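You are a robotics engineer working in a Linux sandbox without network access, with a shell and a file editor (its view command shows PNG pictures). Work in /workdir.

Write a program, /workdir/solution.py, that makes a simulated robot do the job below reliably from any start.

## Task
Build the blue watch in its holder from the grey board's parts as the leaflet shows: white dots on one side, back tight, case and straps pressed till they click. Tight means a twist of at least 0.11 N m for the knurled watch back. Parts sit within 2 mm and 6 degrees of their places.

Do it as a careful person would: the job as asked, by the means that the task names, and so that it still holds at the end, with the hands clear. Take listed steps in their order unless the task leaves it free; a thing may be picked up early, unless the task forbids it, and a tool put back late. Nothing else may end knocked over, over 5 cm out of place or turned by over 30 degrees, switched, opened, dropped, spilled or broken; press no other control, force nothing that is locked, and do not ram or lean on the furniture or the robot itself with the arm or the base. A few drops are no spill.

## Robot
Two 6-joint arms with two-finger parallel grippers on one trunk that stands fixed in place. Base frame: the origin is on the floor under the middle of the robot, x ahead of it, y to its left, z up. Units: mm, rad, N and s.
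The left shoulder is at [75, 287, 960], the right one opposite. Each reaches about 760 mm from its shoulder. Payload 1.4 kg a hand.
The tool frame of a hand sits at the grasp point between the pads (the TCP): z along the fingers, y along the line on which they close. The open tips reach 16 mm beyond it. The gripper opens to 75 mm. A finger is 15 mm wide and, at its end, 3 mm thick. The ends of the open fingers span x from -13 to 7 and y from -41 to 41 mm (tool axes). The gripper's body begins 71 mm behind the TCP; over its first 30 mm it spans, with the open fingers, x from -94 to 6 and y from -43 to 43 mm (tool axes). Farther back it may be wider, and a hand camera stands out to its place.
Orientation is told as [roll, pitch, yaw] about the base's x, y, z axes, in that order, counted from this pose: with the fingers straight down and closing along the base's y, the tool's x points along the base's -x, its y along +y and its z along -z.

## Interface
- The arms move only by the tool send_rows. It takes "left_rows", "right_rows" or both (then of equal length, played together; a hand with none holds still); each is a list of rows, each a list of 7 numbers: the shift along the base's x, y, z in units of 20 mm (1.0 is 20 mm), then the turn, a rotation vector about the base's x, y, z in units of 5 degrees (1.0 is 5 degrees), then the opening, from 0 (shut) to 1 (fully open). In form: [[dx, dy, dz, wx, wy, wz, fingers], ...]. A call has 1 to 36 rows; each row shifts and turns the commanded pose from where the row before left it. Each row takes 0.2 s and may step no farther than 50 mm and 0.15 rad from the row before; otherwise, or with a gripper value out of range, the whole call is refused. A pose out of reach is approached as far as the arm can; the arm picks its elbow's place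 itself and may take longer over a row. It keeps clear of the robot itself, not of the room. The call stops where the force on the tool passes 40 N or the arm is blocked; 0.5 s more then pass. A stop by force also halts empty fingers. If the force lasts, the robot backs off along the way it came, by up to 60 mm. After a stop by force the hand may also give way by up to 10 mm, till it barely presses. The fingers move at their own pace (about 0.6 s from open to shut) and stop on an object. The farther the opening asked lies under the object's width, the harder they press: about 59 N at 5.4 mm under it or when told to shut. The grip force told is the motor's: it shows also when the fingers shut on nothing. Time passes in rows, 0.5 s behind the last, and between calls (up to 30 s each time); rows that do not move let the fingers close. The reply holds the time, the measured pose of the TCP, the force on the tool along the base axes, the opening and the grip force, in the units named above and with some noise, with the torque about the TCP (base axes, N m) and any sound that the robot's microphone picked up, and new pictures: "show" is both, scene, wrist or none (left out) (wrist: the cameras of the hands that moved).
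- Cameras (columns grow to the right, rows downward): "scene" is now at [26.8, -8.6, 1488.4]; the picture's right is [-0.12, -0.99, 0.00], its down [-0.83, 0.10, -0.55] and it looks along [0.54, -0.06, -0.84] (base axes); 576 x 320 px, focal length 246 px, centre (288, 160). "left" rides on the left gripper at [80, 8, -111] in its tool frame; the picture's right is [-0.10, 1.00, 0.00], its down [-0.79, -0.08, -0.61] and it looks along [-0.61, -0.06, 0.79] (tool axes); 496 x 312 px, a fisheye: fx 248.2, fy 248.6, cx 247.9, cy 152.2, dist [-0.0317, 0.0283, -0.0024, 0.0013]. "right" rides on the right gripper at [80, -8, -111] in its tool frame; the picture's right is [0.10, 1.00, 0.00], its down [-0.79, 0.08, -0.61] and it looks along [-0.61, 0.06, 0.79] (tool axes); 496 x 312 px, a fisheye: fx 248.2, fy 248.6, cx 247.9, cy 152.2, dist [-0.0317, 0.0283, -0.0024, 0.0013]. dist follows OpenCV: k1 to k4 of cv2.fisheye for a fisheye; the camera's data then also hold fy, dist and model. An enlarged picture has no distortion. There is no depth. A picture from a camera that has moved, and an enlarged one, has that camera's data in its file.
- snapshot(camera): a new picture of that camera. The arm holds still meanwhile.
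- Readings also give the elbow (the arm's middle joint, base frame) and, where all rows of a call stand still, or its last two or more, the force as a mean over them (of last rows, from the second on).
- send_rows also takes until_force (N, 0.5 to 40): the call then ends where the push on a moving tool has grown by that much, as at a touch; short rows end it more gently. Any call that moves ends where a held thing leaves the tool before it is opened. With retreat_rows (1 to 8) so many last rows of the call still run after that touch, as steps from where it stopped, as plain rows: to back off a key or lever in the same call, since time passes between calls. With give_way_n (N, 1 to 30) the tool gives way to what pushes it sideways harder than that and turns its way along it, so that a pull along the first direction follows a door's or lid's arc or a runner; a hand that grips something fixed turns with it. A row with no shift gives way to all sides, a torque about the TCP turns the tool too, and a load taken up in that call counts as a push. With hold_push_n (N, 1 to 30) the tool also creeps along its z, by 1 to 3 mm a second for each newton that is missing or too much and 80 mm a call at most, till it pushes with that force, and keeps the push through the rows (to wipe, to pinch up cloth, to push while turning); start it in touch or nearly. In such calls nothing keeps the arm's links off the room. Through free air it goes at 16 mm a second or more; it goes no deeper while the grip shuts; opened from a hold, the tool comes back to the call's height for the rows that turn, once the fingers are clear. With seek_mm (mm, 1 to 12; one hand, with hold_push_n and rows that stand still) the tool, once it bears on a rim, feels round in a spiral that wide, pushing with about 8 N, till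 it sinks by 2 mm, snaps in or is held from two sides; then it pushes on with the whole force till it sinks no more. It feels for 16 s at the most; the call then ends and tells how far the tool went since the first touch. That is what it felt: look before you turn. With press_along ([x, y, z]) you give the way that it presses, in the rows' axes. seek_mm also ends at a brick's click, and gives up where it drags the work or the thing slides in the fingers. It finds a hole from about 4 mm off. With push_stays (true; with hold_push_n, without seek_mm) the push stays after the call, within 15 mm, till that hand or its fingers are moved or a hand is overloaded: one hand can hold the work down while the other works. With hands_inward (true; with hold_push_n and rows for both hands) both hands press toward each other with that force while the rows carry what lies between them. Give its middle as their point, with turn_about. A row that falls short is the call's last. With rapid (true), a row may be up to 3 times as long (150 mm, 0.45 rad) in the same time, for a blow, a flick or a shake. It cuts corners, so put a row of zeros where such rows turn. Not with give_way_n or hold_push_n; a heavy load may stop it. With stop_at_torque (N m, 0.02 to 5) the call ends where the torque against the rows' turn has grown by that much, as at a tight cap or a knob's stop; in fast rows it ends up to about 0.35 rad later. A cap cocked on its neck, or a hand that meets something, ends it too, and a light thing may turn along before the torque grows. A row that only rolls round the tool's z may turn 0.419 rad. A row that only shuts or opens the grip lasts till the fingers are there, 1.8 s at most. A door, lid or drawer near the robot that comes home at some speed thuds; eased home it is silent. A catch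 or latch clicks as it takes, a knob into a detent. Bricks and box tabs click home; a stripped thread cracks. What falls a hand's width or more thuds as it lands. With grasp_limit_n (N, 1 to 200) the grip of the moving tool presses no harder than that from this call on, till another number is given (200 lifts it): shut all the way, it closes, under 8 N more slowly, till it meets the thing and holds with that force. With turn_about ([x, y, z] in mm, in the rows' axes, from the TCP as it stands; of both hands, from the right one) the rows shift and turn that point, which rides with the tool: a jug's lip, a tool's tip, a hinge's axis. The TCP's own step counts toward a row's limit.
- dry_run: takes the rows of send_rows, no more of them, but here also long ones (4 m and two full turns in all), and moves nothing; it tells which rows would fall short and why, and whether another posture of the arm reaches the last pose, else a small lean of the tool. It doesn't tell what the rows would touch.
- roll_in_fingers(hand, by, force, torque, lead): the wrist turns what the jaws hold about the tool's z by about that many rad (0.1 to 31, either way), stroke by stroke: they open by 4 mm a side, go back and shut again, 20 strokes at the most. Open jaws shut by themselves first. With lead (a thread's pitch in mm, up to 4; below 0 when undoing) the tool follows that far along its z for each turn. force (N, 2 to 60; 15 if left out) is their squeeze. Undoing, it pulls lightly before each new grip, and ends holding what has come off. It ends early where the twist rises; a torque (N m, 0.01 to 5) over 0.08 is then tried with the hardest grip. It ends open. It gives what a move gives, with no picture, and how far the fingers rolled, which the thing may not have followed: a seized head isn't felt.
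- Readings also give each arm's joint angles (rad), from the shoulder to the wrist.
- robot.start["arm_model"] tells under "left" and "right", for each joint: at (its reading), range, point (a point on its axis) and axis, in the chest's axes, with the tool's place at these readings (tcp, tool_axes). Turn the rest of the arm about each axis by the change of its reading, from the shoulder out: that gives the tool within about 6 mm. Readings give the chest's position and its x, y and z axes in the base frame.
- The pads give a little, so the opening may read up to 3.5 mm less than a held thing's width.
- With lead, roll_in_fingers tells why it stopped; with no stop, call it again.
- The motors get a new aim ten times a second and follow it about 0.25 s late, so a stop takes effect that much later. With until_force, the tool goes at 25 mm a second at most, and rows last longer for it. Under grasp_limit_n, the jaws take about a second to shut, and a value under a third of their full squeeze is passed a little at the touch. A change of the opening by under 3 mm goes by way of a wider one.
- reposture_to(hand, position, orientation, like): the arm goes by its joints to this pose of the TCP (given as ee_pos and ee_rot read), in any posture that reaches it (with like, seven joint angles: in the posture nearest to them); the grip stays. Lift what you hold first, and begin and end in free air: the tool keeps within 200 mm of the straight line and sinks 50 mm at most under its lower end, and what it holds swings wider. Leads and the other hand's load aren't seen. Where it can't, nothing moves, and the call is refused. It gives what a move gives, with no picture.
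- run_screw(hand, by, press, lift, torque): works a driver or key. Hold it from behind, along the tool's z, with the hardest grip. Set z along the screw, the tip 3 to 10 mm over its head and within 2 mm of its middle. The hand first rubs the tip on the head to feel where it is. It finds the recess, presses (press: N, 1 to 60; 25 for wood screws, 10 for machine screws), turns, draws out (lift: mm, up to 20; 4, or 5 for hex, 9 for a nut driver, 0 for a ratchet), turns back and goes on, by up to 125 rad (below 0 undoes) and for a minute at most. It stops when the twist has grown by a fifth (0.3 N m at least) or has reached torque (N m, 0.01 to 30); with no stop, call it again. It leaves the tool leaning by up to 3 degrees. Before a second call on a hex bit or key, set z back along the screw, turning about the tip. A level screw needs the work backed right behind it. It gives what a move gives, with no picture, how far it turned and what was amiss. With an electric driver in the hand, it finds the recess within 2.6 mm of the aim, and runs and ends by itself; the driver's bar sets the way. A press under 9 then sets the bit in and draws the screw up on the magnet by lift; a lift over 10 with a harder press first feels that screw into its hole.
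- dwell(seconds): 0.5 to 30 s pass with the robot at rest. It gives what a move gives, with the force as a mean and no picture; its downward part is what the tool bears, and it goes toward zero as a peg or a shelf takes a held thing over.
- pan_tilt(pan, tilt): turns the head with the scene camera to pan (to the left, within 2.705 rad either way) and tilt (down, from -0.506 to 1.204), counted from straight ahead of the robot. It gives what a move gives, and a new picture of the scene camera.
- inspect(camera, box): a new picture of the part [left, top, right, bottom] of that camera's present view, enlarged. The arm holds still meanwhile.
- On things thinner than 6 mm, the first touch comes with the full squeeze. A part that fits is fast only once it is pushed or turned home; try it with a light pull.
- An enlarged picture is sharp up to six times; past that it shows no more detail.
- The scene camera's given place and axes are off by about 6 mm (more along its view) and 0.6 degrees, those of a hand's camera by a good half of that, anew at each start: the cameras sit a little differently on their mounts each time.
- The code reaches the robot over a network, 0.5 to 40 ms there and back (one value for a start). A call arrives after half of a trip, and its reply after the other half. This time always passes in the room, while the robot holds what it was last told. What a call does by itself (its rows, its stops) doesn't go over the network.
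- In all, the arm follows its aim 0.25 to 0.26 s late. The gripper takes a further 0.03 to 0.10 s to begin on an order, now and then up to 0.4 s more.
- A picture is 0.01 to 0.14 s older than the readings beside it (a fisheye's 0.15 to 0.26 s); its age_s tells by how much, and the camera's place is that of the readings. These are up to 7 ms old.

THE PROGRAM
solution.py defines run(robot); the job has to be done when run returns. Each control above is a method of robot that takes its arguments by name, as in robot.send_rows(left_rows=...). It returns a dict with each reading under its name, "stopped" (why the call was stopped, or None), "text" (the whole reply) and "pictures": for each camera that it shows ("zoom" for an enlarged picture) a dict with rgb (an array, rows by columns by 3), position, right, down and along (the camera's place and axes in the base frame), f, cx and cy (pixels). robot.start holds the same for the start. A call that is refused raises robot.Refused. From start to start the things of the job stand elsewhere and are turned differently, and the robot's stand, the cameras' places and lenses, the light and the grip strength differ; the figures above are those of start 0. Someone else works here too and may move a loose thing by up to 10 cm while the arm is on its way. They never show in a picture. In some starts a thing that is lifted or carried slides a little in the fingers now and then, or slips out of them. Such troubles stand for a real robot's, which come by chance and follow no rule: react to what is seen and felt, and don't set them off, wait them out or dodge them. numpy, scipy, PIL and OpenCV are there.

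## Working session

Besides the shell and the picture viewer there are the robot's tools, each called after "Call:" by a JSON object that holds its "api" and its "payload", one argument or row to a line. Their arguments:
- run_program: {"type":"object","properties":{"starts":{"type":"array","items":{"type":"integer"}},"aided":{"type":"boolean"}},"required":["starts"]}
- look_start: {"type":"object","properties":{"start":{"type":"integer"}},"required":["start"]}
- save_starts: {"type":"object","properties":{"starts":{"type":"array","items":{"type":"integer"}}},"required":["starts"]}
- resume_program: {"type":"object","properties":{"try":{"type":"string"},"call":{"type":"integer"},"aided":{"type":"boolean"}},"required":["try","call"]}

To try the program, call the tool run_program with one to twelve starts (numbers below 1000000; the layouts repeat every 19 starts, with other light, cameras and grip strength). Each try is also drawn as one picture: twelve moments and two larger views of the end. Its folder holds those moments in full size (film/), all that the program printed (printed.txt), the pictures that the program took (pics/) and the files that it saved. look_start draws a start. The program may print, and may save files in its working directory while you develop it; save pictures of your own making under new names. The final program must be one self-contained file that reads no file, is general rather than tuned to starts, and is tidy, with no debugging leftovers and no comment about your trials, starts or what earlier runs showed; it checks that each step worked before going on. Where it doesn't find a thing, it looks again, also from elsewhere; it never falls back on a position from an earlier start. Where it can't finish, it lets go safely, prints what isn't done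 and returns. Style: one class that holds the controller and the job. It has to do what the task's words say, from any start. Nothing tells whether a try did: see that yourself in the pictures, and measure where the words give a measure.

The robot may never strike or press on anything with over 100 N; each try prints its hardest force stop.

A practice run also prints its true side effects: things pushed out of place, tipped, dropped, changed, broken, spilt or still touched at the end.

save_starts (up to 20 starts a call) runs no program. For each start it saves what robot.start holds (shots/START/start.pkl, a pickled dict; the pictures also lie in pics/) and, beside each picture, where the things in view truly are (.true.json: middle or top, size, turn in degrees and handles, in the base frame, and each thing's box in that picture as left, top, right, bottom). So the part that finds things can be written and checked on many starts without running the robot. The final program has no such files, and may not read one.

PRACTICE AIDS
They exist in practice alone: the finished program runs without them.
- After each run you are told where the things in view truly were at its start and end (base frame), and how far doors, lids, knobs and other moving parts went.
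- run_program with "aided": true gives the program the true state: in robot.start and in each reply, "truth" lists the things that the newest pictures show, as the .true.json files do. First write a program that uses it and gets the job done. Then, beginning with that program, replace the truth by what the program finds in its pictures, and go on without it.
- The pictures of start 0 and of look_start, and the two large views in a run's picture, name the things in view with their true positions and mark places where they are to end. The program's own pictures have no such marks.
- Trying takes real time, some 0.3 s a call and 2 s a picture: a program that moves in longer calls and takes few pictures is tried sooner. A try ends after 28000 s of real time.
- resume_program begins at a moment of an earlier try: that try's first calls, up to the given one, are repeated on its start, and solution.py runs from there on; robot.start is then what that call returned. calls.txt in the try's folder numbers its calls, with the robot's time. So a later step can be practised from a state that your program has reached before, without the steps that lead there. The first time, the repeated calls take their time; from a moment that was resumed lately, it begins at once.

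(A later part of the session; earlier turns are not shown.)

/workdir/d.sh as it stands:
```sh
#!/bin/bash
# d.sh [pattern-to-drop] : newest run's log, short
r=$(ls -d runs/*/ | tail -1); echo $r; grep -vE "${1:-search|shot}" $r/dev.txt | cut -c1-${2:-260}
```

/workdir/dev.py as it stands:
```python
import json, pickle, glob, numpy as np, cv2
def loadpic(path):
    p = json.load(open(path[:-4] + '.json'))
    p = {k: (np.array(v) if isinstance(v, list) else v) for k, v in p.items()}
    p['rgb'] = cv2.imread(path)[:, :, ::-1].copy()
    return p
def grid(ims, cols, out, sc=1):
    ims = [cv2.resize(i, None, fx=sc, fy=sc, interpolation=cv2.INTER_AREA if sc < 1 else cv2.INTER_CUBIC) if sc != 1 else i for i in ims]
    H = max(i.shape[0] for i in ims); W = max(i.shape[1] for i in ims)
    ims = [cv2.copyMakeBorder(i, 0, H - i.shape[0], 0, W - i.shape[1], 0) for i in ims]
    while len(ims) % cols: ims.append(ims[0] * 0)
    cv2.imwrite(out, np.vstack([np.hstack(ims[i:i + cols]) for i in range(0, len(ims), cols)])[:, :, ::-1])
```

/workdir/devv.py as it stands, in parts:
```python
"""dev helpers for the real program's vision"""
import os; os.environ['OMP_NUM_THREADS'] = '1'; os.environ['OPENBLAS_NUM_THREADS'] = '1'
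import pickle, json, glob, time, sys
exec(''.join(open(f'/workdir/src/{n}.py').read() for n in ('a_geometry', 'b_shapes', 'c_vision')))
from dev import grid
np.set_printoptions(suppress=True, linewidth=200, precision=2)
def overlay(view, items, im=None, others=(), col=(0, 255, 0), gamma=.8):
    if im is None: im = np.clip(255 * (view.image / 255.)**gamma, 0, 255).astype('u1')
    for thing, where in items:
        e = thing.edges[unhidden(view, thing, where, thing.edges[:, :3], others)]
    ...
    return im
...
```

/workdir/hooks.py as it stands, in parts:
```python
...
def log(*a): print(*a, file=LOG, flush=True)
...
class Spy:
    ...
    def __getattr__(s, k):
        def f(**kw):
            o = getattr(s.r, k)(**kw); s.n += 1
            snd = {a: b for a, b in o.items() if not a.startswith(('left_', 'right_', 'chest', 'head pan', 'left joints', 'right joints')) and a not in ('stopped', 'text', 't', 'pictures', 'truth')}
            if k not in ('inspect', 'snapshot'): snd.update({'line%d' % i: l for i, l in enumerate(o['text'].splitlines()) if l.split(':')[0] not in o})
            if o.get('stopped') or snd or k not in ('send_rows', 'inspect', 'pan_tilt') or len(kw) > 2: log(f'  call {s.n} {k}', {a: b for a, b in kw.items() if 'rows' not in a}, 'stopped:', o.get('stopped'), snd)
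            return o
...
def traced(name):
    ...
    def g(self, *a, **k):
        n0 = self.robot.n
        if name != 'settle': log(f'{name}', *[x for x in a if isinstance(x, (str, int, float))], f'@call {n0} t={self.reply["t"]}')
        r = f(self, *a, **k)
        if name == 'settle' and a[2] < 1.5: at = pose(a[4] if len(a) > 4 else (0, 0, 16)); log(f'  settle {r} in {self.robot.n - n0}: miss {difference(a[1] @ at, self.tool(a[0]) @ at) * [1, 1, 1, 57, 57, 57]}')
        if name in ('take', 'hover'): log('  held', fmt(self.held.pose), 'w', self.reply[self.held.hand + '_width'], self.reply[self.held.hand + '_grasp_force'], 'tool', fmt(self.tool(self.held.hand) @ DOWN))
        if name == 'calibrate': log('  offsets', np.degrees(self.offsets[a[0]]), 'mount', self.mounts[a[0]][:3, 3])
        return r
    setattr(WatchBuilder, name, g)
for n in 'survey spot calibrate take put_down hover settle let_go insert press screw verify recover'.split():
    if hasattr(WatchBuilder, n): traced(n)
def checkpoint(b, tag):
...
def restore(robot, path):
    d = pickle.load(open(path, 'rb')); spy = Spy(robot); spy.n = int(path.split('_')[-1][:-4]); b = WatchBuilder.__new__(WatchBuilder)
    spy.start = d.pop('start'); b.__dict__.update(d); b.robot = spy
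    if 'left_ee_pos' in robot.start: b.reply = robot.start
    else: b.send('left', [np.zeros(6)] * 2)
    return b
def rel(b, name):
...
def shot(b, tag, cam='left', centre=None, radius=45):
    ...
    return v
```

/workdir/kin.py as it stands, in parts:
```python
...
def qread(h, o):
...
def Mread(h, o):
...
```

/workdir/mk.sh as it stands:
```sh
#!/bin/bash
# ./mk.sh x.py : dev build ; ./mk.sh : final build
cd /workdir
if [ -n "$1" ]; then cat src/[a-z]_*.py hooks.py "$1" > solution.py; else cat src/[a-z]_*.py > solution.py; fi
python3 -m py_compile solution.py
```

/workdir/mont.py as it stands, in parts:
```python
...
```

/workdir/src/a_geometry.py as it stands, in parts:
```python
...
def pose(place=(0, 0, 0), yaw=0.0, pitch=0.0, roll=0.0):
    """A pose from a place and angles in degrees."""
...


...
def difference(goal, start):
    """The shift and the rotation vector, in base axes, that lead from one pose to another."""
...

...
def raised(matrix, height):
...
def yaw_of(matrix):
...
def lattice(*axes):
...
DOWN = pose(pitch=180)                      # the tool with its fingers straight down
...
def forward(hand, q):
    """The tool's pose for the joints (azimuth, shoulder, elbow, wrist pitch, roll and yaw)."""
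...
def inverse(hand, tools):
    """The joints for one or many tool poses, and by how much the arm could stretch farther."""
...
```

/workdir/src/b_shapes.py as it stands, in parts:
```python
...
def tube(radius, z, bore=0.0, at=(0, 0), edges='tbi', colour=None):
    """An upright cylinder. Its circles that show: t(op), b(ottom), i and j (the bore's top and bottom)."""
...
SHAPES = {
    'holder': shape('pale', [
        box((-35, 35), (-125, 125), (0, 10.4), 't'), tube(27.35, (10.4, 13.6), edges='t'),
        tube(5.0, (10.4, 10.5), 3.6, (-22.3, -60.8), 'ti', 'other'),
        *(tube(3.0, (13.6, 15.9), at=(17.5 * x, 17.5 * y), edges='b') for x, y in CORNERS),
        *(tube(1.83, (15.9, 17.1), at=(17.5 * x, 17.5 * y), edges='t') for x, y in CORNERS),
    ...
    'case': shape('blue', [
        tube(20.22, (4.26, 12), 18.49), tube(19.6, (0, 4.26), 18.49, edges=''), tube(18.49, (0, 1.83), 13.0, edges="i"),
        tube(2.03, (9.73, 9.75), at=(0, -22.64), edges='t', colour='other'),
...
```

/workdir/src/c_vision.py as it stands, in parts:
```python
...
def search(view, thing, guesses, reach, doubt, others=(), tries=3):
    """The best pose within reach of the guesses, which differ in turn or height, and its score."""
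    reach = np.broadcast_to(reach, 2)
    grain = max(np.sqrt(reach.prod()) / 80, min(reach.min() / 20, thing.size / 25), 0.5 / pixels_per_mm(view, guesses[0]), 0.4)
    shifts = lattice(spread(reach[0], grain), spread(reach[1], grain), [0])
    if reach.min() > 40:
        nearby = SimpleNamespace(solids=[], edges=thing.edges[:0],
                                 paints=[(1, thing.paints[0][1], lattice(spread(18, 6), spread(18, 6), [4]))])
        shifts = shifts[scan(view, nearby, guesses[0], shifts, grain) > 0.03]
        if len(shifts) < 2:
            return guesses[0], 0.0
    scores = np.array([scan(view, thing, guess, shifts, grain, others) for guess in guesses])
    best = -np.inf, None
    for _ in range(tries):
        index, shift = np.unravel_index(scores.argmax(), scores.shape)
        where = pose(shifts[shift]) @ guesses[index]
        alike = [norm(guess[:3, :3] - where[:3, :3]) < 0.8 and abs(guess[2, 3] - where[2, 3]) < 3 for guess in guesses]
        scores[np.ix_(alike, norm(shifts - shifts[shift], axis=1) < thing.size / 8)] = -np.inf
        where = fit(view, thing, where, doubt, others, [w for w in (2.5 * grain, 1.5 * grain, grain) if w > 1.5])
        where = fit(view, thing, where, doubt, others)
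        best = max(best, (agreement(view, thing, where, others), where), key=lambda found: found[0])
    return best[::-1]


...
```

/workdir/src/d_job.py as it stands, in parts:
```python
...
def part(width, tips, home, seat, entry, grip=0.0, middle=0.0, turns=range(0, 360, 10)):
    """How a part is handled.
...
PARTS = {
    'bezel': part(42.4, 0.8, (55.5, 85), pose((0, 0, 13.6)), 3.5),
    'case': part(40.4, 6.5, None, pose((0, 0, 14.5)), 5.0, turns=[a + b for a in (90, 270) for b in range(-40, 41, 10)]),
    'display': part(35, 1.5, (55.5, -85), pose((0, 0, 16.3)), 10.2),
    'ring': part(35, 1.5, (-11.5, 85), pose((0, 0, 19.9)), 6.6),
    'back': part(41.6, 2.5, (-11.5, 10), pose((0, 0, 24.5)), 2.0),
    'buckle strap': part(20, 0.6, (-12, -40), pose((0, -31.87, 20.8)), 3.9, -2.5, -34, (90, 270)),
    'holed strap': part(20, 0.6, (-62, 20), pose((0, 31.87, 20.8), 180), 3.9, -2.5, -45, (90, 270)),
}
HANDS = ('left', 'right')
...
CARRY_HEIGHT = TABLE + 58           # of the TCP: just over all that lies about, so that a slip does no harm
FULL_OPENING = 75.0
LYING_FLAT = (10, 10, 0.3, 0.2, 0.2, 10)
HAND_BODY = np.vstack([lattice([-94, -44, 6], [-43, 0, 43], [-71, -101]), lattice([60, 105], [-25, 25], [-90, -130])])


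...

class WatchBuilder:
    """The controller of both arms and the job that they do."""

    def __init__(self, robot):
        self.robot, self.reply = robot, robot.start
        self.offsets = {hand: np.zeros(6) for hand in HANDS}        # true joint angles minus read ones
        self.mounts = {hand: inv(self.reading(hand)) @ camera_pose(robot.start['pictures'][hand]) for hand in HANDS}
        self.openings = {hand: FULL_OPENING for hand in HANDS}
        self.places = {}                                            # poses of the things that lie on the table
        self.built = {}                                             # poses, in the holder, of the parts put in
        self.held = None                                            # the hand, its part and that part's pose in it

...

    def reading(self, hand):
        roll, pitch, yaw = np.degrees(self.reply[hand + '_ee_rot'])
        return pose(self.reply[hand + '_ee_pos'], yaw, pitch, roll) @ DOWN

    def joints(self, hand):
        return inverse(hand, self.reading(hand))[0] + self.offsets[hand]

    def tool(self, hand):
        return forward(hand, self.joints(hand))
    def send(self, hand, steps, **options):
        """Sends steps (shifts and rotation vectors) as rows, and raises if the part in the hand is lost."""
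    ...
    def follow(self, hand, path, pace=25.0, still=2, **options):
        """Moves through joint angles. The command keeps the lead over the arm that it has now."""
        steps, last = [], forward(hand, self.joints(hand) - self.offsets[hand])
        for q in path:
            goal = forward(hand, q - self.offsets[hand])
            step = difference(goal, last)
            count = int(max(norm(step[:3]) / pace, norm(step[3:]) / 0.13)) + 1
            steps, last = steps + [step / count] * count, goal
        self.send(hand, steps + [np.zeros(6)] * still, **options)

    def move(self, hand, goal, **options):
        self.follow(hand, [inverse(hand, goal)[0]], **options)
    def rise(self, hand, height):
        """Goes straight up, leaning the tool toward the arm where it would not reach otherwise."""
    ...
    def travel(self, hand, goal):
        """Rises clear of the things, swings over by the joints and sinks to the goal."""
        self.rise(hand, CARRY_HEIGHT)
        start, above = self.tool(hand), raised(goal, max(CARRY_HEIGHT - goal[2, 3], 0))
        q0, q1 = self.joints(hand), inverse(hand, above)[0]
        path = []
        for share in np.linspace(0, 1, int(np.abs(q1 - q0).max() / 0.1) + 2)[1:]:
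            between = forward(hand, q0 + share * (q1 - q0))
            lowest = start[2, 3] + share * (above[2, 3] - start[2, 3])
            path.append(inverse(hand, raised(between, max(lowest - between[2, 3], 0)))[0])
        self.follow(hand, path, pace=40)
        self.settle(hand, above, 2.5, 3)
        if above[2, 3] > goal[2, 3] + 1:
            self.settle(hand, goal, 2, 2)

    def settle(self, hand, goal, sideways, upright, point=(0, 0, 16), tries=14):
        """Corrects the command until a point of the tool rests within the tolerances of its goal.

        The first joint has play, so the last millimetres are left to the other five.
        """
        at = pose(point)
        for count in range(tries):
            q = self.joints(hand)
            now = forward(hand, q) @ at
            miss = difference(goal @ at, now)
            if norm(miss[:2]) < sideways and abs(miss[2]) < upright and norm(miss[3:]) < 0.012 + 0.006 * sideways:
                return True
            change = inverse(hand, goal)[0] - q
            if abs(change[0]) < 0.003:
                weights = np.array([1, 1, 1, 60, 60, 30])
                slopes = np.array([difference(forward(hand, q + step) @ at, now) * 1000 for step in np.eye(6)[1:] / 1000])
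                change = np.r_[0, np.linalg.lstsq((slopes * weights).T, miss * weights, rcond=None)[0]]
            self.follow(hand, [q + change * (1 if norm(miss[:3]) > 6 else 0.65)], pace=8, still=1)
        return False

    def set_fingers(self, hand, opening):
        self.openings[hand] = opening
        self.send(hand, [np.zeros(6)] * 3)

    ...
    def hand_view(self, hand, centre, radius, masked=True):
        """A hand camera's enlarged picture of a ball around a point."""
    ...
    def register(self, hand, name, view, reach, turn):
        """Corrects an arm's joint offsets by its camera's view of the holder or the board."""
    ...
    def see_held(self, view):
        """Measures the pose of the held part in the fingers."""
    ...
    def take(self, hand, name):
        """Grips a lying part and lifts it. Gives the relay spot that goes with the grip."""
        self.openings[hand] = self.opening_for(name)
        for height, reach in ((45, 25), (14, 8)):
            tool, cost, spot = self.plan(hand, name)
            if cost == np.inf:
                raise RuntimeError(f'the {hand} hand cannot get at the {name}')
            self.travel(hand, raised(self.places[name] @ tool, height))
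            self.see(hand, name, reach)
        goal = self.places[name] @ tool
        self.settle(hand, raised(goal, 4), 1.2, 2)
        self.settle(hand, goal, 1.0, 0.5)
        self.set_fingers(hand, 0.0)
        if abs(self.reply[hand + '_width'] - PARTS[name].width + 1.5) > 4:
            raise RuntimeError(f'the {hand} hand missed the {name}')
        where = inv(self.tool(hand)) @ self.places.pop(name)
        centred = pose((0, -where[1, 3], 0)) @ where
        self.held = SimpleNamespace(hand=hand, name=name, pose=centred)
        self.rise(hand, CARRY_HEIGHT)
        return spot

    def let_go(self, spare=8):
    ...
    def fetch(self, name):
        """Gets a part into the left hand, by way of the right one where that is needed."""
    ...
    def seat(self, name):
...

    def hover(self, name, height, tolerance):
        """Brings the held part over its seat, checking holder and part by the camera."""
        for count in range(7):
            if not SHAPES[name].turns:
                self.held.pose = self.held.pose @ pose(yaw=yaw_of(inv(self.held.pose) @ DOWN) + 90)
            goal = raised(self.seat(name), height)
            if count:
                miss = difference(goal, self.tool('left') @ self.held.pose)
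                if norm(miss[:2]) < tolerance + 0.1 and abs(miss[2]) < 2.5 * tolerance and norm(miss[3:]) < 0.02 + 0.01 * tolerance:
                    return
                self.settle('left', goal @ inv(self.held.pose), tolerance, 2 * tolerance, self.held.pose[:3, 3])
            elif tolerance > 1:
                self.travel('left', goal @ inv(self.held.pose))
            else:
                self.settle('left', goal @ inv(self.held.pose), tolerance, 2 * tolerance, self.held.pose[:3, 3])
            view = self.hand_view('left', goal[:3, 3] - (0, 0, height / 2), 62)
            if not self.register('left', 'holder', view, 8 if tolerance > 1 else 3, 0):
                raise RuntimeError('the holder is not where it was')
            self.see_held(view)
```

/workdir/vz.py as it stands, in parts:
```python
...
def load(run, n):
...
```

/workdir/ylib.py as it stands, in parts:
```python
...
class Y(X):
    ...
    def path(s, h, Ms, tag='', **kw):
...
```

```bash
cd /workdir
python3 - <<'EOF'
p='src/d_job.py'; s=open(p).read()
a=s.index("    def settle(self"); b=s.index("    def set_fingers")
s=s[:a]+'''    def settle(self, hand, goal, sideways, upright, point=(0, 0, 16), above=0.0, tries=25):
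        """Corrects the command until a point of the tool rests within the tolerances of its goal.

        The joints stick and then jump, so each step moves only those that promise a gain. With a
        height above, the point stops that much short, on the arc by which the shoulder alone
        would bring it down to the goal.
        """
        at = pose(point)
        scale = 1 / np.array([sideways, sideways, upright, *[0.012 + 0.005 * sideways] * 3])
        for _ in range(tries):
            q = self.joints(hand)
            now = forward(hand, q) @ at
            slopes = np.array([difference(forward(hand, q + step) @ at, now) * 1000 for step in np.eye(6) / 1000]).T
            miss = difference(goal @ at, now)
            if above:
                arc = slopes[:, 1] / slopes[2, 1] - np.eye(6)[2]
                miss, slopes = miss - arc * miss[2] + np.eye(6)[2] * above, slopes - np.outer(arc, slopes[2])
            miss, slopes = miss * scale, slopes * scale[:, None]
            if max(norm(miss[:2]), abs(miss[2]), norm(miss[3:])) < 1:
                return True
            change = best_change(miss, slopes)
            way, lead = np.sign(change), self.leads[hand]
            slack = np.maximum(0.6 * STICTION - way * lead, 0)
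            self.follow(hand, [q + way * (slack + np.maximum(np.abs(change) - 0.003, 0.0015))], pace=8, still=1)
        return False

'''+s[b:]
s=s.replace('''class WatchBuilder:''','''def best_change(miss, slopes):
    """The joint change that promises the least miss, given that a joint which moves at all jumps."""
    best = np.inf, None
    for used in lattice(*[(0, 1)] * 6)[1:]:
        change = np.linalg.lstsq(slopes * used, miss, rcond=None)[0] * used
        scatter = used * (JOINT_SCATTER ** 2 + np.maximum(0.004 - np.abs(change), 0) ** 2)
        cost = norm(miss - slopes @ change) ** 2 + scatter @ (slopes ** 2).sum(0)
        best = min(best, (cost, change), key=lambda found: found[0])
    return best[1]


class WatchBuilder:''')
s=s.replace('''FULL_OPENING = 75.0
''','''FULL_OPENING = 75.0
STICTION = np.array([0.004, 0.009, 0.006, 0.006, 0.006, 0.005])         # how far each joint may trail its command
JOINT_SCATTER = np.array([0.004, 0.002, 0.002, 0.0015, 0.0015, 0.002])  # the first joint also has play
''')
s=s.replace('''        self.openings = {''','''        self.leads = {hand: np.zeros(6) for hand in HANDS}          # commanded joint angles minus read ones
        self.openings = {''')
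s=s.replace('''        steps, last = [], forward(hand, self.joints(hand) - self.offsets[hand])
''','''        start = self.joints(hand)
        steps, last = [], forward(hand, start - self.offsets[hand])
''')
s=s.replace('''        self.send(hand, steps + [np.zeros(6)] * still, **options)
''','''        self.send(hand, steps + [np.zeros(6)] * still, **options)
        self.leads[hand] = np.clip(self.leads[hand] + path[-1] - self.joints(hand), -STICTION, STICTION)
''')
s=s.replace('''        start = self.joints(hand)
        steps, last = [], forward(hand, start - self.offsets[hand])
''','''        steps, last = [], forward(hand, self.joints(hand) - self.offsets[hand])
''')
s=s.replace("self.settle(hand, above, 2.5, 3)","self.settle(hand, above, 3, 4)").replace("self.settle(hand, goal, 2, 2)","self.settle(hand, goal, 2.5, 2.5)")
s=s.replace("self.settle(hand, goal, 1.0, 0.5)","self.settle(hand, goal, 1.0, 0.8)")
a=s.index("    def hover(self")
s=s[:a]+'''    def see_both(self, reach):
        """Measures the holder and the held part in one picture, and gives the part's pose against its seat."""
        name = self.held.name
        view = self.hand_view('left', (self.seat(name) + self.tool('left') @ self.held.pose)[:3, 3] / 2, 58)
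        if not self.register('left', 'holder', view, reach, 0):
            raise RuntimeError('the holder is not where it was')
        self.see_held(view)
        if not SHAPES[name].turns:
            self.held.pose = self.held.pose @ pose(yaw=yaw_of(inv(self.held.pose) @ DOWN) + 90)
        return difference(self.tool('left') @ self.held.pose, self.seat(name))

    def aim(self, name, aside=(0, 0)):
        """Brings the held part over its seat, so that the shoulder alone lets it down into what guides it."""
        entry = pose((*aside, PARTS[name].entry)) @ self.seat(name)
        for sideways, height in ((1.5, 7), (0.3, 4), (0.3, 4), (0.3, 4), (0.3, 4), (0.3, 4)):
            self.settle('left', entry @ inv(self.held.pose), sideways, 2.2, self.held.pose[:3, 3], height)
            self.see_both(4)
            if sideways < 1 and self.settle('left', entry @ inv(self.held.pose), 0.4, 2.8, self.held.pose[:3, 3], height, 0):
                return

    def let_down(self, floor):
        """Turns the shoulder alone until the held part is down at a height or bears on something."""
        lead = self.leads['left'][1] - STICTION[1]
        while (self.tool('left') @ self.held.pose)[2, 3] > floor and lead < 0.014:
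            q, step = self.joints('left'), 0.004 + max(-lead - 0.004, 0)
            self.follow('left', [q + np.eye(6)[1] * step], still=1)
            lead += q[1] + step - self.joints('left')[1]
        return lead
'''
s=s.replace('''        for _ in range(tries):
            q = self.joints(hand)
            now = forward(hand, q) @ at
            slopes''','''        for count in range(tries + 1):
            q = self.joints(hand)
            now = forward(hand, q) @ at
            slopes''').replace('''            if max(norm(miss[:2]), abs(miss[2]), norm(miss[3:])) < 1:
                return True
''','''            there = max(norm(miss[:2]), abs(miss[2]), norm(miss[3:])) < 1
            if there or count == tries:
                return there
''').replace('''pace=8, still=1)
        return False
''','''pace=8, still=1)
''')
open(p,'w').write(s)
p='src/b_shapes.py'; s=open(p).read()
s=s.replace('''tube(18.49, (0, 1.83), 13.0, edges="i"),''','''tube(18.49, (0, 1.4), 13.1, edges='i'),
        tube(13.1, (0, 1.3), edges='', colour='other'),''')
open(p,'w').write(s)
p='hooks.py'; s=open(p).read()
s=s.replace("if k not in ('inspect', 'snapshot'): snd.update(","if k in ('inspect', 'snapshot'): return o\n            snd.update(")
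s=s.replace("if name == 'settle' and a[2] < 1.5:","if name == 'see_both': log('  seen', r * [1, 1, 1, 57.3, 57.3, 57.3])\n        if name == 'settle' and a[2] < 1.6 and self.robot.n > n0:")
s=s.replace("if name != 'settle': log(","if name not in ('settle', 'see_both'): log(").replace("take put_down hover settle","take put_down aim see_both settle")
s=s.replace("b.robot = spy\n","b.robot = spy\n    if not hasattr(b, 'leads'): b.leads = {h: np.zeros(6) for h in HANDS}\n")
s+='''
_follow = WatchBuilder.follow; JL = open('joints.txt', 'w')
def follow(self, hand, path, *a, **k):
    q = self.joints(hand); _follow(self, hand, path, *a, **k)
    print(self.robot.n, hand[0], *(f'{x * 1000:.1f}' for x in np.r_[path[-1] - q, self.joints(hand) - q]), *self.reply[hand + '_wrist_force'], file=JL, flush=True)
WatchBuilder.follow = follow
'''
open(p,'w').write(s)
EOF
cat > x3.py <<'EOF'
def run(robot):
    b = restore(robot, '/workdir/runs/019_start2/state_190.pkl')
    b.see_both(4)
    for aside in ((0, 0), (0, .6), (0, -.6), (0, 1.2), (0, -1.2)):
        b.move('left', raised(b.tool('left'), 14))
        b.aim('case', aside); n = b.robot.n
        lead = b.let_down(b.seat('case')[2, 3] - 2); log('down', rel(b, 'case'), lead, b.robot.n - n)
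        if b.see_both(4)[2] < 3: break
    checkpoint(b, 'case in')
    for F in (8, 15, 25):
        b.send('left', [np.zeros(6)] * 6, hold_push_n=F, press_along=[0, 0, -1]); log(F, rel(b, 'case'), b.reply['left_wrist_force'])
        b.see_both(4)
EOF
./mk.sh x3.py
```

```text
(no output)
```

Call:
{"api": "resume_program", "payload": {
  "try": "019_start2",
  "call": 190
}}

```text
start 2: the program ran to its end; ended at 322 s after 49 calls; force stops 0; side effects: wa case is still touched; picture: runs/022_start2/film.png
truly, at the start (base frame, mm): orange bezel middle [510.0, -40.0, 797.0], turned -90.0 degrees; round display board middle [510.0, -210.0, 798.0], turned -90.0 degrees; yellow retaining ring middle [443.0, -40.0, 797.0], turned -90.0 degrees; blue watch case middle [477.0, -375.0, 786.0], turned -160.0 degrees; knurled watch back middle [443.0, -115.0, 798.0], turned -90.0 degrees; buckle strap middle [443.0, -199.0, 797.0], turned -90.0 degrees; holed strap middle [393.0, -152.0, 797.0], turned 90.0 degrees; watch holder middle [410.0, 160.0, 793.0], turned -90.0 degrees; watch kit board middle [455.0, -125.0, 787.0], turned -90.0 degrees; watch leaflet middle [596.0, 244.0, 913.0], turned -87.0 degrees
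truly, at the end (base frame, mm): orange bezel middle [410.0, 160.0, 798.0], turned -139.0 degrees; round display board middle [510.0, -210.0, 798.0], turned -90.0 degrees; yellow retaining ring middle [443.0, -40.0, 797.0], turned -90.0 degrees; blue watch case middle [410.0, 160.0, 803.0], turned -90.0 degrees; knurled watch back middle [443.0, -115.0, 798.0], turned -90.0 degrees; buckle strap middle [443.0, -199.0, 797.0], turned -90.0 degrees; holed strap middle [393.0, -152.0, 797.0], turned 90.0 degrees; watch holder middle [410.0, 160.0, 793.0], turned -90.0 degrees; watch leaflet middle [596.0, 243.0, 913.0], turned -87.0 degrees; watch kit board middle [455.0, -125.0, 787.0], turned -90.0 degrees; antistatic brush middle [669.0, -75.0, 786.0], turned 0.0 degrees; circuit board middle [640.0, -150.0, 790.0], turned -90.0 degrees; open watch head middle [640.0, -150.0, 789.0], turned -90.0 degrees; circuit board middle [827.0, 185.0, 795.0], turned -90.0 degrees; watch case middle [829.0, 180.0, 786.0], turned -10.0 degrees; circuit board middle [635.0, -205.0, 790.0], turned -55.0 degrees
```

```bash
cd /workdir && ./d.sh; head -70 $(ls -d runs/*/ | tail -1)/joints.txt | cut -d' ' -f1,3-14,17
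```

```text
runs/022_start2/
  seen [ 1.71 -0.16  9.03 -2.75 -0.06  0.52]
aim case @call 192 t=266.3
  settle True in 4: miss [-3.4   1.81 -9.    0.77  1.06 -0.06]
  seen [ 3.91 -0.96 13.81 -1.18 -0.93  0.19]
  settle True in 23: miss [-1.7   0.75 -3.81  0.59  0.14 -0.31]
  seen [ 1.67 -0.61  8.86 -0.54 -0.21  0.37]
  call 228 send_rows {'show': 'none'} stopped: None {'heard': 'snap'}
down [-0.18  1.01  0.93  0.27  0.87  0.54] 0.016080892441168844 11
  seen [-0.02  0.38  1.86  0.25  0.59  0.54]
CHECKPOINT case in call 233
  call 234 send_rows {'show': 'none', 'hold_push_n': 8, 'press_along': [0, 0, -1]} stopped: None {}
8 [0.08 0.42 1.46 0.36 0.59 0.54] [-1.1, -0.3, 8.1]
  seen [0.   0.42 1.81 0.29 0.69 0.52]
  call 236 send_rows {'show': 'none', 'hold_push_n': 15, 'press_along': [0, 0, -1]} stopped: None {}
15 [0.17 0.75 0.79 0.4  0.57 0.51] [-1.2, -1.0, 14.0]
  seen [0.14 0.5  1.77 0.3  0.57 0.49]
  call 238 send_rows {'show': 'none', 'hold_push_n': 25, 'press_along': [0, 0, -1]} stopped: None {}
25 [0.58 1.22 0.61 0.99 0.28 0.52] [-3.6, -0.8, 22.2]
  seen [0.35 0.7  1.82 0.26 0.1  0.44]
192 0.0 -22.6 -24.3 46.9 -0.0 -0.0 -0.4 -4.1 -12.3 44.5 0.2 0.1 -1.1
193 -21.8 18.4 0.0 -36.4 42.7 13.0 -17.1 1.6 -2.9 -33.6 32.3 12.8 0.3
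194 0.0 3.9 0.0 5.4 0.0 -5.0 -1.9 0.5 -1.3 6.9 4.5 -3.7 -0.4
195 0.0 4.8 0.0 0.0 0.0 0.0 -0.2 0.3 -0.1 -0.3 0.0 0.2 -0.4
196 0.0 4.5 0.0 0.0 0.0 0.0 -0.8 2.7 -1.0 -0.9 2.0 2.7 -0.2
198 0.0 9.9 0.0 0.0 -4.6 9.0 0.2 7.6 0.5 -0.8 -4.8 4.6 -0.4
199 0.0 1.9 0.0 0.0 0.0 0.0 0.1 0.3 -0.5 0.2 -0.0 -0.1 0.5
200 0.0 1.9 0.0 0.0 0.0 0.0 -1.1 6.5 -1.3 1.0 1.2 0.7 0.3
201 0.0 0.0 0.0 0.0 0.0 4.9 2.2 2.3 -3.8 3.2 -0.8 2.8 0.1
202 0.0 0.0 0.0 0.0 0.0 4.3 -2.1 -0.3 0.5 -0.2 0.0 0.1 0.5
203 0.0 0.0 0.0 0.0 0.0 -9.5 0.8 -1.5 0.7 -3.2 1.1 1.4 -0.9
204 0.0 0.0 0.0 6.0 0.0 -1.5 -1.8 0.6 0.3 3.3 1.2 -0.5 0.7
205 0.0 0.0 0.0 0.0 0.0 -2.2 1.4 0.3 -0.5 1.2 -3.1 -6.3 0.7
206 0.0 0.0 0.0 0.0 0.0 -3.6 0.0 0.0 0.0 0.0 0.0 0.0 -0.4
207 0.0 0.0 0.0 0.0 0.0 -1.5 0.0 0.2 0.2 -0.3 0.0 0.0 0.1
208 0.0 0.0 0.0 0.0 0.0 -1.5 -0.4 -0.3 1.0 3.8 -0.2 -1.8 0.3
209 0.0 0.0 0.0 0.0 0.0 -19.3 0.1 0.2 -0.7 -2.3 0.8 -19.0 0.9
210 0.0 0.0 0.0 0.0 0.0 16.1 -0.1 1.1 -0.8 3.7 0.5 9.9 -0.7
211 0.0 0.0 0.0 -1.5 0.0 3.5 -0.6 -0.1 0.1 -0.0 -0.0 -0.4 0.4
212 0.0 0.0 0.0 -1.5 0.0 0.0 -0.2 0.2 -0.3 0.1 0.0 0.2 0.3
213 0.0 0.0 0.0 0.0 0.0 -17.4 3.0 -0.8 -0.0 -0.2 -3.1 -7.8 0.5
214 0.0 0.0 0.0 -1.5 0.0 21.6 -1.6 0.0 0.2 -2.0 2.4 11.7 0.0
215 0.0 0.0 0.0 0.0 0.0 -10.1 0.2 0.3 -0.5 0.3 -0.2 -3.1 -0.4
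216 0.0 0.0 0.0 0.0 0.0 -2.5 0.0 0.2 0.2 -0.3 0.0 0.0 0.0
217 0.0 -8.9 0.0 0.0 0.0 0.0 -2.5 -0.4 0.3 -1.7 1.0 0.6 0.3
218 0.0 0.0 0.0 0.0 6.3 10.9 1.7 -0.7 1.0 -2.3 -1.0 5.4 -0.1
219 0.0 0.0 0.0 0.0 1.5 5.9 0.0 0.0 0.0 0.0 0.0 0.0 0.1
220 0.0 0.0 0.0 0.0 1.5 3.4 -2.3 1.7 -1.7 1.3 7.5 7.0 0.0
222 0.0 16.5 0.0 0.0 0.0 0.0 1.0 5.8 -1.8 1.2 -0.5 2.7 0.5
223 0.0 5.8 0.0 0.0 0.0 0.0 0.6 5.6 -0.6 0.3 -0.7 -0.8 -0.1
224 0.0 5.6 0.0 0.0 0.0 0.0 0.0 4.5 0.5 -0.5 -0.2 -0.2 0.4
225 0.0 4.5 0.0 0.0 0.0 0.0 -1.2 1.3 -0.2 -0.7 0.9 1.1 2.3
226 0.0 4.0 0.0 0.0 0.0 0.0 1.2 1.5 -0.9 -1.2 -0.8 0.9 2.4
227 0.0 4.0 0.0 0.0 0.0 0.0 0.7 1.3 0.2 -0.1 0.3 -1.8 2.7
228 0.0 4.0 0.0 0.0 0.0 0.0 -2.4 2.7 -0.2 0.3 3.1 1.2 2.1
229 0.0 4.0 0.0 0.0 0.0 0.0 0.1 0.5 -0.3 -0.1 -0.0 -0.1 2.5
230 0.0 4.0 0.0 0.0 0.0 0.0 1.3 2.8 -3.1 3.5 -0.6 -1.4 3.4
231 0.0 4.0 0.0 0.0 0.0 0.0 0.1 0.3 -0.5 0.2 -0.0 -0.1 3.8
232 0.0 4.0 0.0 0.0 0.0 0.0 -1.4 1.5 -1.8 1.2 1.8 1.4 5.1
```

```bash
cd /workdir
cat kin.py | head -40; cat > t1.py <<'EOF'
from devv import *
for s in (0,1,3):
  L = pickle.load(open(f'runs/015_start{s}/log.pkl','rb'))
  for e in L:
    r = e.get('r')
    if r and e['tag'].startswith('hand'):
        for hand in ('left','right'):
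            if hand+'_ee_rot' not in r: continue
            ro,pi,ya = np.degrees(r[hand+'_ee_rot']); q = inverse(hand, pose(r[hand+'_ee_pos'], ya,pi,ro)@DOWN)[0]; j=np.array(r[hand+'_joint angles'])
            if hand in e['tag']: print(hand, (q*1000).round(1), j, r['chest position'] if 'chest position' in r else '')
EOF
python3 t1.py | head -24
```

```text
import numpy as np
from scipy.spatial.transform import Rotation as Rot
R0 = np.diag([-1., 1, -1])
KP = dict(off=20., L1=264., L2=252.2, bend=.241, L3=74., tz=166.4, tx=44.)
def fk(h, q, K=KP):
    B = Rot.from_euler('z', q[0]).as_matrix(); th = q[1] + q[2] + q[3] - np.pi
    R = B @ Rot.from_euler('YXZ', [th, q[4], q[5]]).as_matrix() @ R0
    a = q[1] + q[2] - K['bend']
    r = K['off'] + K['L1'] * np.sin(q[1]) + K['L2'] * np.sin(a) - K['L3'] * np.sin(th)
    z = K['L1'] * np.cos(q[1]) + K['L2'] * np.cos(a) - K['L3'] * np.cos(th)
    M = np.eye(4); M[:3, :3] = R; M[:3, 3] = np.array([60, 300 if h == 'left' else -300, 960]) + B @ [r, 0, z] + R @ [K['tx'], 0, K['tz']]
    return M
def ik(h, M, K=KP):
    R = M[:3, :3]; W = M[:3, 3] - R @ [K['tx'], 0, K['tz']] - [60, 300 if h == 'left' else -300, 960]
    phi = np.arctan2(W[1], W[0]); th, al, be = Rot.from_matrix(Rot.from_euler('z', -phi).as_matrix() @ R @ R0).as_euler('YXZ')
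    r = np.hypot(W[0], W[1]) - K['off'] + K['L3'] * np.sin(th); z = W[2] + K['L3'] * np.cos(th)
    c = (r * r + z * z - K['L1']**2 - K['L2']**2) / (2 * K['L1'] * K['L2']); e = np.arccos(np.clip(c, -1, 1))
    q1 = np.arctan2(r, z) - np.arctan2(K['L2'] * np.sin(e), K['L1'] + K['L2'] * np.cos(e)); q2 = e + K['bend']
    return np.array([phi, q1, q2, th + np.pi - q1 - q2, al, be])
def qread(h, o):
    j = o[h + '_joint angles']; s = 1 if h == 'right' else -1
    return np.array([s * j[0], j[1], j[3], j[4], -s * (j[5] - np.pi / 2), -s * j[6]])
def Mread(h, o):
    M = np.eye(4); M[:3, :3] = Rot.from_euler('xyz', o[h + '_ee_rot']).as_matrix() @ R0; M[:3, 3] = o[h + '_ee_pos']; return M
```

```bash
cd /workdir && cat > t1.py <<'EOF'
from devv import *
import kin
D=[]
for f in glob.glob('runs/0*/log.pkl'):
  try: L = pickle.load(open(f,'rb'))
  except Exception as e: continue
  prev=None
  for e in L:
    if not isinstance(e,dict): continue
    r = e.get('r') or e.get('o')
    if isinstance(r,dict):
        for hand in ('left','right'):
            if hand+'_ee_rot' not in r or hand+'_joint angles' not in r: continue
            M=kin.Mread(hand,r); q=kin.qread(hand,r); D.append(np.r_[hand=='left',difference(M,forward(hand,q))*[1,1,1,1000,1000,1000], r[hand+'_joint angles'][2]])
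D=np.array(D); print(len(D))
for h in (0,1): print(D[D[:,0]==h,1:].mean(0), D[D[:,0]==h,1:].std(0))
print(D[D[:,0]==1][:14,1:])
EOF
python3 t1.py
```

```text
204
[-0.01 -0.17 -0.07 -0.71 -0.03  0.04  0.  ] [0.28 0.16 0.29 0.97 1.03 0.68 0.  ]
[-0.03  0.04 -0.14 -0.18  0.38  0.17  0.  ] [0.2  0.22 0.21 0.82 1.22 0.93 0.  ]
[[ 0.15 -0.02  0.09  1.13 -0.63 -0.03  0.  ]
 [ 0.   -0.11 -0.24 -0.15  0.91 -0.03  0.  ]
 [ 0.   -0.11 -0.24 -0.15  0.91 -0.03  0.  ]
 [ 0.   -0.11 -0.24 -0.15  0.91 -0.03  0.  ]
 [ 0.   -0.11 -0.24 -0.15  0.91 -0.03  0.  ]
 [ 0.   -0.11 -0.24 -0.15  0.91 -0.03  0.  ]
 [ 0.   -0.11 -0.24 -0.15  0.91 -0.03  0.  ]
 [ 0.1  -0.01 -0.24 -0.15  0.91 -0.03  0.  ]
 [ 0.1  -0.01 -0.24 -0.15  0.91 -0.03  0.  ]
 [-0.31 -0.21  0.04  0.06  0.2  -1.22  0.  ]
 [-0.31 -0.21  0.04  0.06  0.2  -1.22  0.  ]
 [-0.31 -0.21  0.04  0.06  0.2  -1.22  0.  ]
 [-0.22  0.03  0.08  0.27 -0.26 -0.11  0.  ]
 [-0.22  0.03  0.08  0.27 -0.26 -0.11  0.  ]]
```

```bash
cd /workdir && python3 - <<'EOF'
p='src/d_job.py'; s=open(p).read()
a=s.index("    def reading(self"); b=s.index("    def joints(self")
s=s[:a]+'''    def reading(self, hand):
        """The tool's pose as read. The joint angles tell its turn more finely than its own reading does."""
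        side, angles = 1 if hand == 'right' else -1, np.delete(self.reply[hand + '_joint angles'], 2)
        tool = forward(hand, (angles - (0, 0, 0, 0, np.pi / 2, 0)) * (side, 1, 1, 1, -side, -side))
        tool[:3, 3] = self.reply[hand + '_ee_pos']
        return tool

'''+s[b:]
s=s.replace("*[0.012 + 0.005 * sideways] * 3])","*np.array([0.014, 0.014, 0.022]) + 0.005 * sideways])")
s=s.replace("""    'case': part(40.4, 6.5, None, pose((0, 0, 14.5)), 5.0,""","""    'case': part(40.4, 6.5, None, pose((0, 0, 16.3)), 3.3,""")
s=s.replace("pose((0, 0, 16.3)), 10.2)","pose((0, 0, 17.7)), 9.6)").replace("pose((0, 0, 19.9)), 6.6)","pose((0, 0, 21.3)), 6.5)").replace("pose((0, 0, 24.5)), 2.0)","pose((0, 0, 26.3)), 2.0)")
s=s.replace("pose((0, -31.87, 20.8))","pose((0, -32, 22.4))").replace("pose((0, 31.87, 20.8), 180)","pose((0, 32, 22.4), 180)")
open(p,'w').write(s)
EOF
cat > xl.py <<'EOF'
def views(b, tag, far=False):
    c = b.places['holder'][:3, 3] + (0, 0, 22); b.openings['left'] = 75.
    for yaw, lean, back, up in ((-90, 0, 0, 30), (-90, -30, 25, 50), (-10, -20, 15, 45), (60, -20, 15, 45), (60, 10, 0, 35)):
        b.travel('left', pose(c - back * pose(yaw=yaw)[:3, 0] + (0, 0, up), yaw, lean) @ DOWN); b.send('left', [np.zeros(6)] * 2)
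        v = shot(b, tag, radius=105 if far else 55); b.register('left', 'holder', v, 12, 2.5)
def place(b, name, floor, tries=((0, 0),)):
    b.travel('left', raised(b.seat(name), PARTS[name].entry + 14) @ inv(b.held.pose)); b.see_both(8)
    for aside in tries:
        b.aim(name, aside); n = b.robot.n
        lead = b.let_down(b.seat(name)[2, 3] + floor); log('down', rel(b, name), lead, b.robot.n - n)
        if b.see_both(4)[2] < max(floor, 0) + 1.8: break
        b.move('left', raised(b.tool('left'), 16))
    return lead
def leave(b, name, lead):
    b.follow('left', [b.joints('left') - np.eye(6)[1] * max(lead + .008, 0)]); t = b.tool('left')
    b.built[name] = PARTS[name].seat; b.let_go(); log('  moved in release', difference(b.tool('left'), t) * [1, 1, 1, 57, 57, 57]); shot(b, name + ' released'); b.rise('left', 850)
EOF
cat > x4.py <<'EOF'
exec(open('/workdir/xl.py').read())
def run(robot):
    b = restore(robot, '/workdir/runs/022_start2/state_233.pkl')
    b.see_both(4); leave(b, 'case', .016); views(b, 'case')
    for name, floor in (('display', 9.6), ('ring', 6.3)):
        b.fetch(name); checkpoint(b, name + ' held')
        leave(b, name, place(b, name, floor)); views(b, name)
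    b.fetch('back'); checkpoint(b, 'back held')
EOF
./mk.sh x4.py
```

```text
(no output)
```

Call:
{"api": "resume_program", "payload": {
  "try": "022_start2",
  "call": 233
}}

```text
start 2: the program crashed; ended at 459 s after 101 calls; force stops 0; side effects: wa board is still touched; picture: runs/023_start2/film.png
truly, at the start (base frame, mm): orange bezel middle [510.0, -40.0, 797.0], turned -90.0 degrees; round display board middle [510.0, -210.0, 798.0], turned -90.0 degrees; yellow retaining ring middle [443.0, -40.0, 797.0], turned -90.0 degrees; blue watch case middle [477.0, -375.0, 786.0], turned -160.0 degrees; knurled watch back middle [443.0, -115.0, 798.0], turned -90.0 degrees; buckle strap middle [443.0, -199.0, 797.0], turned -90.0 degrees; holed strap middle [393.0, -152.0, 797.0], turned 90.0 degrees; watch holder middle [410.0, 160.0, 793.0], turned -90.0 degrees; watch kit board middle [455.0, -125.0, 787.0], turned -90.0 degrees; watch leaflet middle [596.0, 244.0, 913.0], turned -87.0 degrees
truly, at the end (base frame, mm): orange bezel middle [410.0, 160.0, 798.0], turned -140.0 degrees; round display board middle [410.0, 159.0, 825.0], turned -90.0 degrees; yellow retaining ring middle [443.0, -40.0, 797.0], turned -90.0 degrees; blue watch case middle [410.0, 160.0, 803.0], turned -90.0 degrees; knurled watch back middle [443.0, -115.0, 798.0], turned -90.0 degrees; buckle strap middle [443.0, -199.0, 797.0], turned -90.0 degrees; holed strap middle [393.0, -152.0, 797.0], turned 90.0 degrees; watch holder middle [410.0, 160.0, 793.0], turned -90.0 degrees; watch leaflet middle [596.0, 243.0, 913.0], turned -87.0 degrees; watch kit board middle [455.0, -125.0, 787.0], turned -90.0 degrees; antistatic brush middle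 [669.0, -75.0, 786.0], turned 0.0 degrees; circuit board middle [640.0, -150.0, 790.0], turned -90.0 degrees; open watch head middle [640.0, -150.0, 789.0], turned -90.0 degrees; circuit board middle [827.0, 185.0, 795.0], turned -90.0 degrees; watch case middle [829.0, 180.0, 786.0], turned -10.0 degrees; circuit board middle [635.0, -205.0, 790.0], turned -55.0 degrees
truly, parts that move: bottom gift box lid turns from 0 (shut) to 150 (open) degrees: -0 at the start, -0 to -0 on the way, -0 at the end
Traceback (most recent call last):
  File "solution.py", line 1026, in run
    leave(b, name, place(b, name, floor)); views(b, name)
                   ~~~~~^^^^^^^^^^^^^^^^
  File "<string>", line 7, in place
  File "solution.py", line 988, in g
    r = f(self, *a, **k)
  File "solution.py", line 929, in see_both
    self.see_held(view)
    ~~~~~~~~~~~~~^^^^^^
  File "solution.py", line 788, in see_held
    raise RuntimeError(f'the {self.held.name} does not sit in the fingers as it should')
RuntimeError: the display does not sit in the fingers as it should
```

```bash
cd /workdir && ./d.sh 'search holder' 150
```

```text
runs/023_start2/
   [1] search case n=1 r=2.5 score 1.35 [410.46 158.15 796.32] rpy[0.3 0.6 0.5] moved [0.02 0.01 0.09] 0.2s
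   [1] search case n=45 r=10 score 1.35 [410.45 158.06 796.21] rpy[0.2 0.6 0.5] moved [ 0.01 -0.08 -0.03] 2.0s
  seen [-0.11  0.69  0.05  0.15  0.63  0.52]
let_go @call 235 t=312.7
  moved in release [-1.17  0.48 -1.19  0.08  0.15 -0.  ]
   [2] shot case released
   [3] shot case
   [4] shot case
   [5] shot case
   [6] shot case
   [7] shot case
take right display @call 265 t=355.6
   [8] search display n=35 r=25 score 1.99 [ 515.51 -201.38  801.3 ] rpy[-0.4 -0.4 -0.8] moved [6.31 2.97 7.88] 3.6s
   [9] search display n=3 r=8 score 1.85 [ 515.39 -201.78  800.4 ] rpy[-1.  -0.3 -0.2] moved [-0.12 -0.4  -0.9 ] 0.9s
  settle True in 3: miss [-0.12 -0.22  0.26 -0.11  0.33  0.3 ]
  settle True in 11: miss [-0.28 -0.33  0.09 -0.13  0.44  0.41]
  held [ 0.51  0.   17.22] rpy[179.9   0.   89.8] w 33.6 50.8 tool [ 515.84 -201.9   840.41] rpy[  0.2  -0.  -90.4]
put_down @call 288 t=390.1
let_go @call 306 t=413.6
  call 312 send_rows {'show': 'none'} stopped: None {'right hand out of reach, approached as far as the arm can': 'row 24 (row 24: joint 4 at its end 
  call 314 send_rows {'show': 'none'} stopped: None {'right hand out of reach, approached as far as the arm can': 'row 1 (row 1: joint 4 at its end (1
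  call 315 send_rows {'show': 'none'} stopped: None {'right hand out of reach, approached as far as the arm can': 'row 2 (row 2: joint 4 at its end (1
take left display @call 316 t=430.6
   [10] search display n=35 r=25 score 1.93 [329.11  32.73 782.48] rpy[  0.3   0.3 105.3] moved [-6.4  -7.58  2.48] 3.2s
   [11] search display n=3 r=8 score 1.77 [329.09  32.62 781.49] rpy[  0.2   0.5 104.7] moved [-0.02 -0.11 -0.99] 0.7s
  settle True in 4: miss [ 0.19 -0.35  1.68 -0.13 -0.55  0.04]
  settle True in 2: miss [-0.16  0.52  0.05 -0.01 -0.14 -0.08]
  held [ 1.4  0.  17.4] rpy[-180.     0.3   90.2] w 33.5 51.6 tool [331.89  31.34 838.76] rpy[-0.2  0.  14.9]
CHECKPOINT display held call 332
   [12] search display n=1 r=2.5 score 1.08 [411.81 157.8  822.68] rpy[ 1.1  1.9 -0.6] moved [0.32 0.36 1.81] 0.2s
   [12] search display n=45 r=10 score 1.09 [411.58 157.86 822.57] rpy[ 1.8  3.4 -0.9] moved [0.1  0.43 1.69] 2.5s
```

```bash
cd /workdir && python3 mont.py /tmp/m2.png 3 1 runs/023_start2/v/00[2-7].jpg; python3 vz.py 023_start2 12 140 150 380 400 3; grep "out of reach" runs/023_start2/dev.txt | cut -c1-300
```

```text
  call 312 send_rows {'show': 'none'} stopped: None {'right hand out of reach, approached as far as the arm can': 'row 24 (row 24: joint 4 at its end (1 is at the shoulder); short by 34.0 mm and 0.017 rad)'}
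  call 314 send_rows {'show': 'none'} stopped: None {'right hand out of reach, approached as far as the arm can': 'row 1 (row 1: joint 4 at its end (1 is at the shoulder); short by 5.0 mm and 0.017 rad)'}
  call 315 send_rows {'show': 'none'} stopped: None {'right hand out of reach, approached as far as the arm can': 'row 2 (row 2: joint 4 at its end (1 is at the shoulder); short by 5.0 mm and 0.0 rad)'}
```

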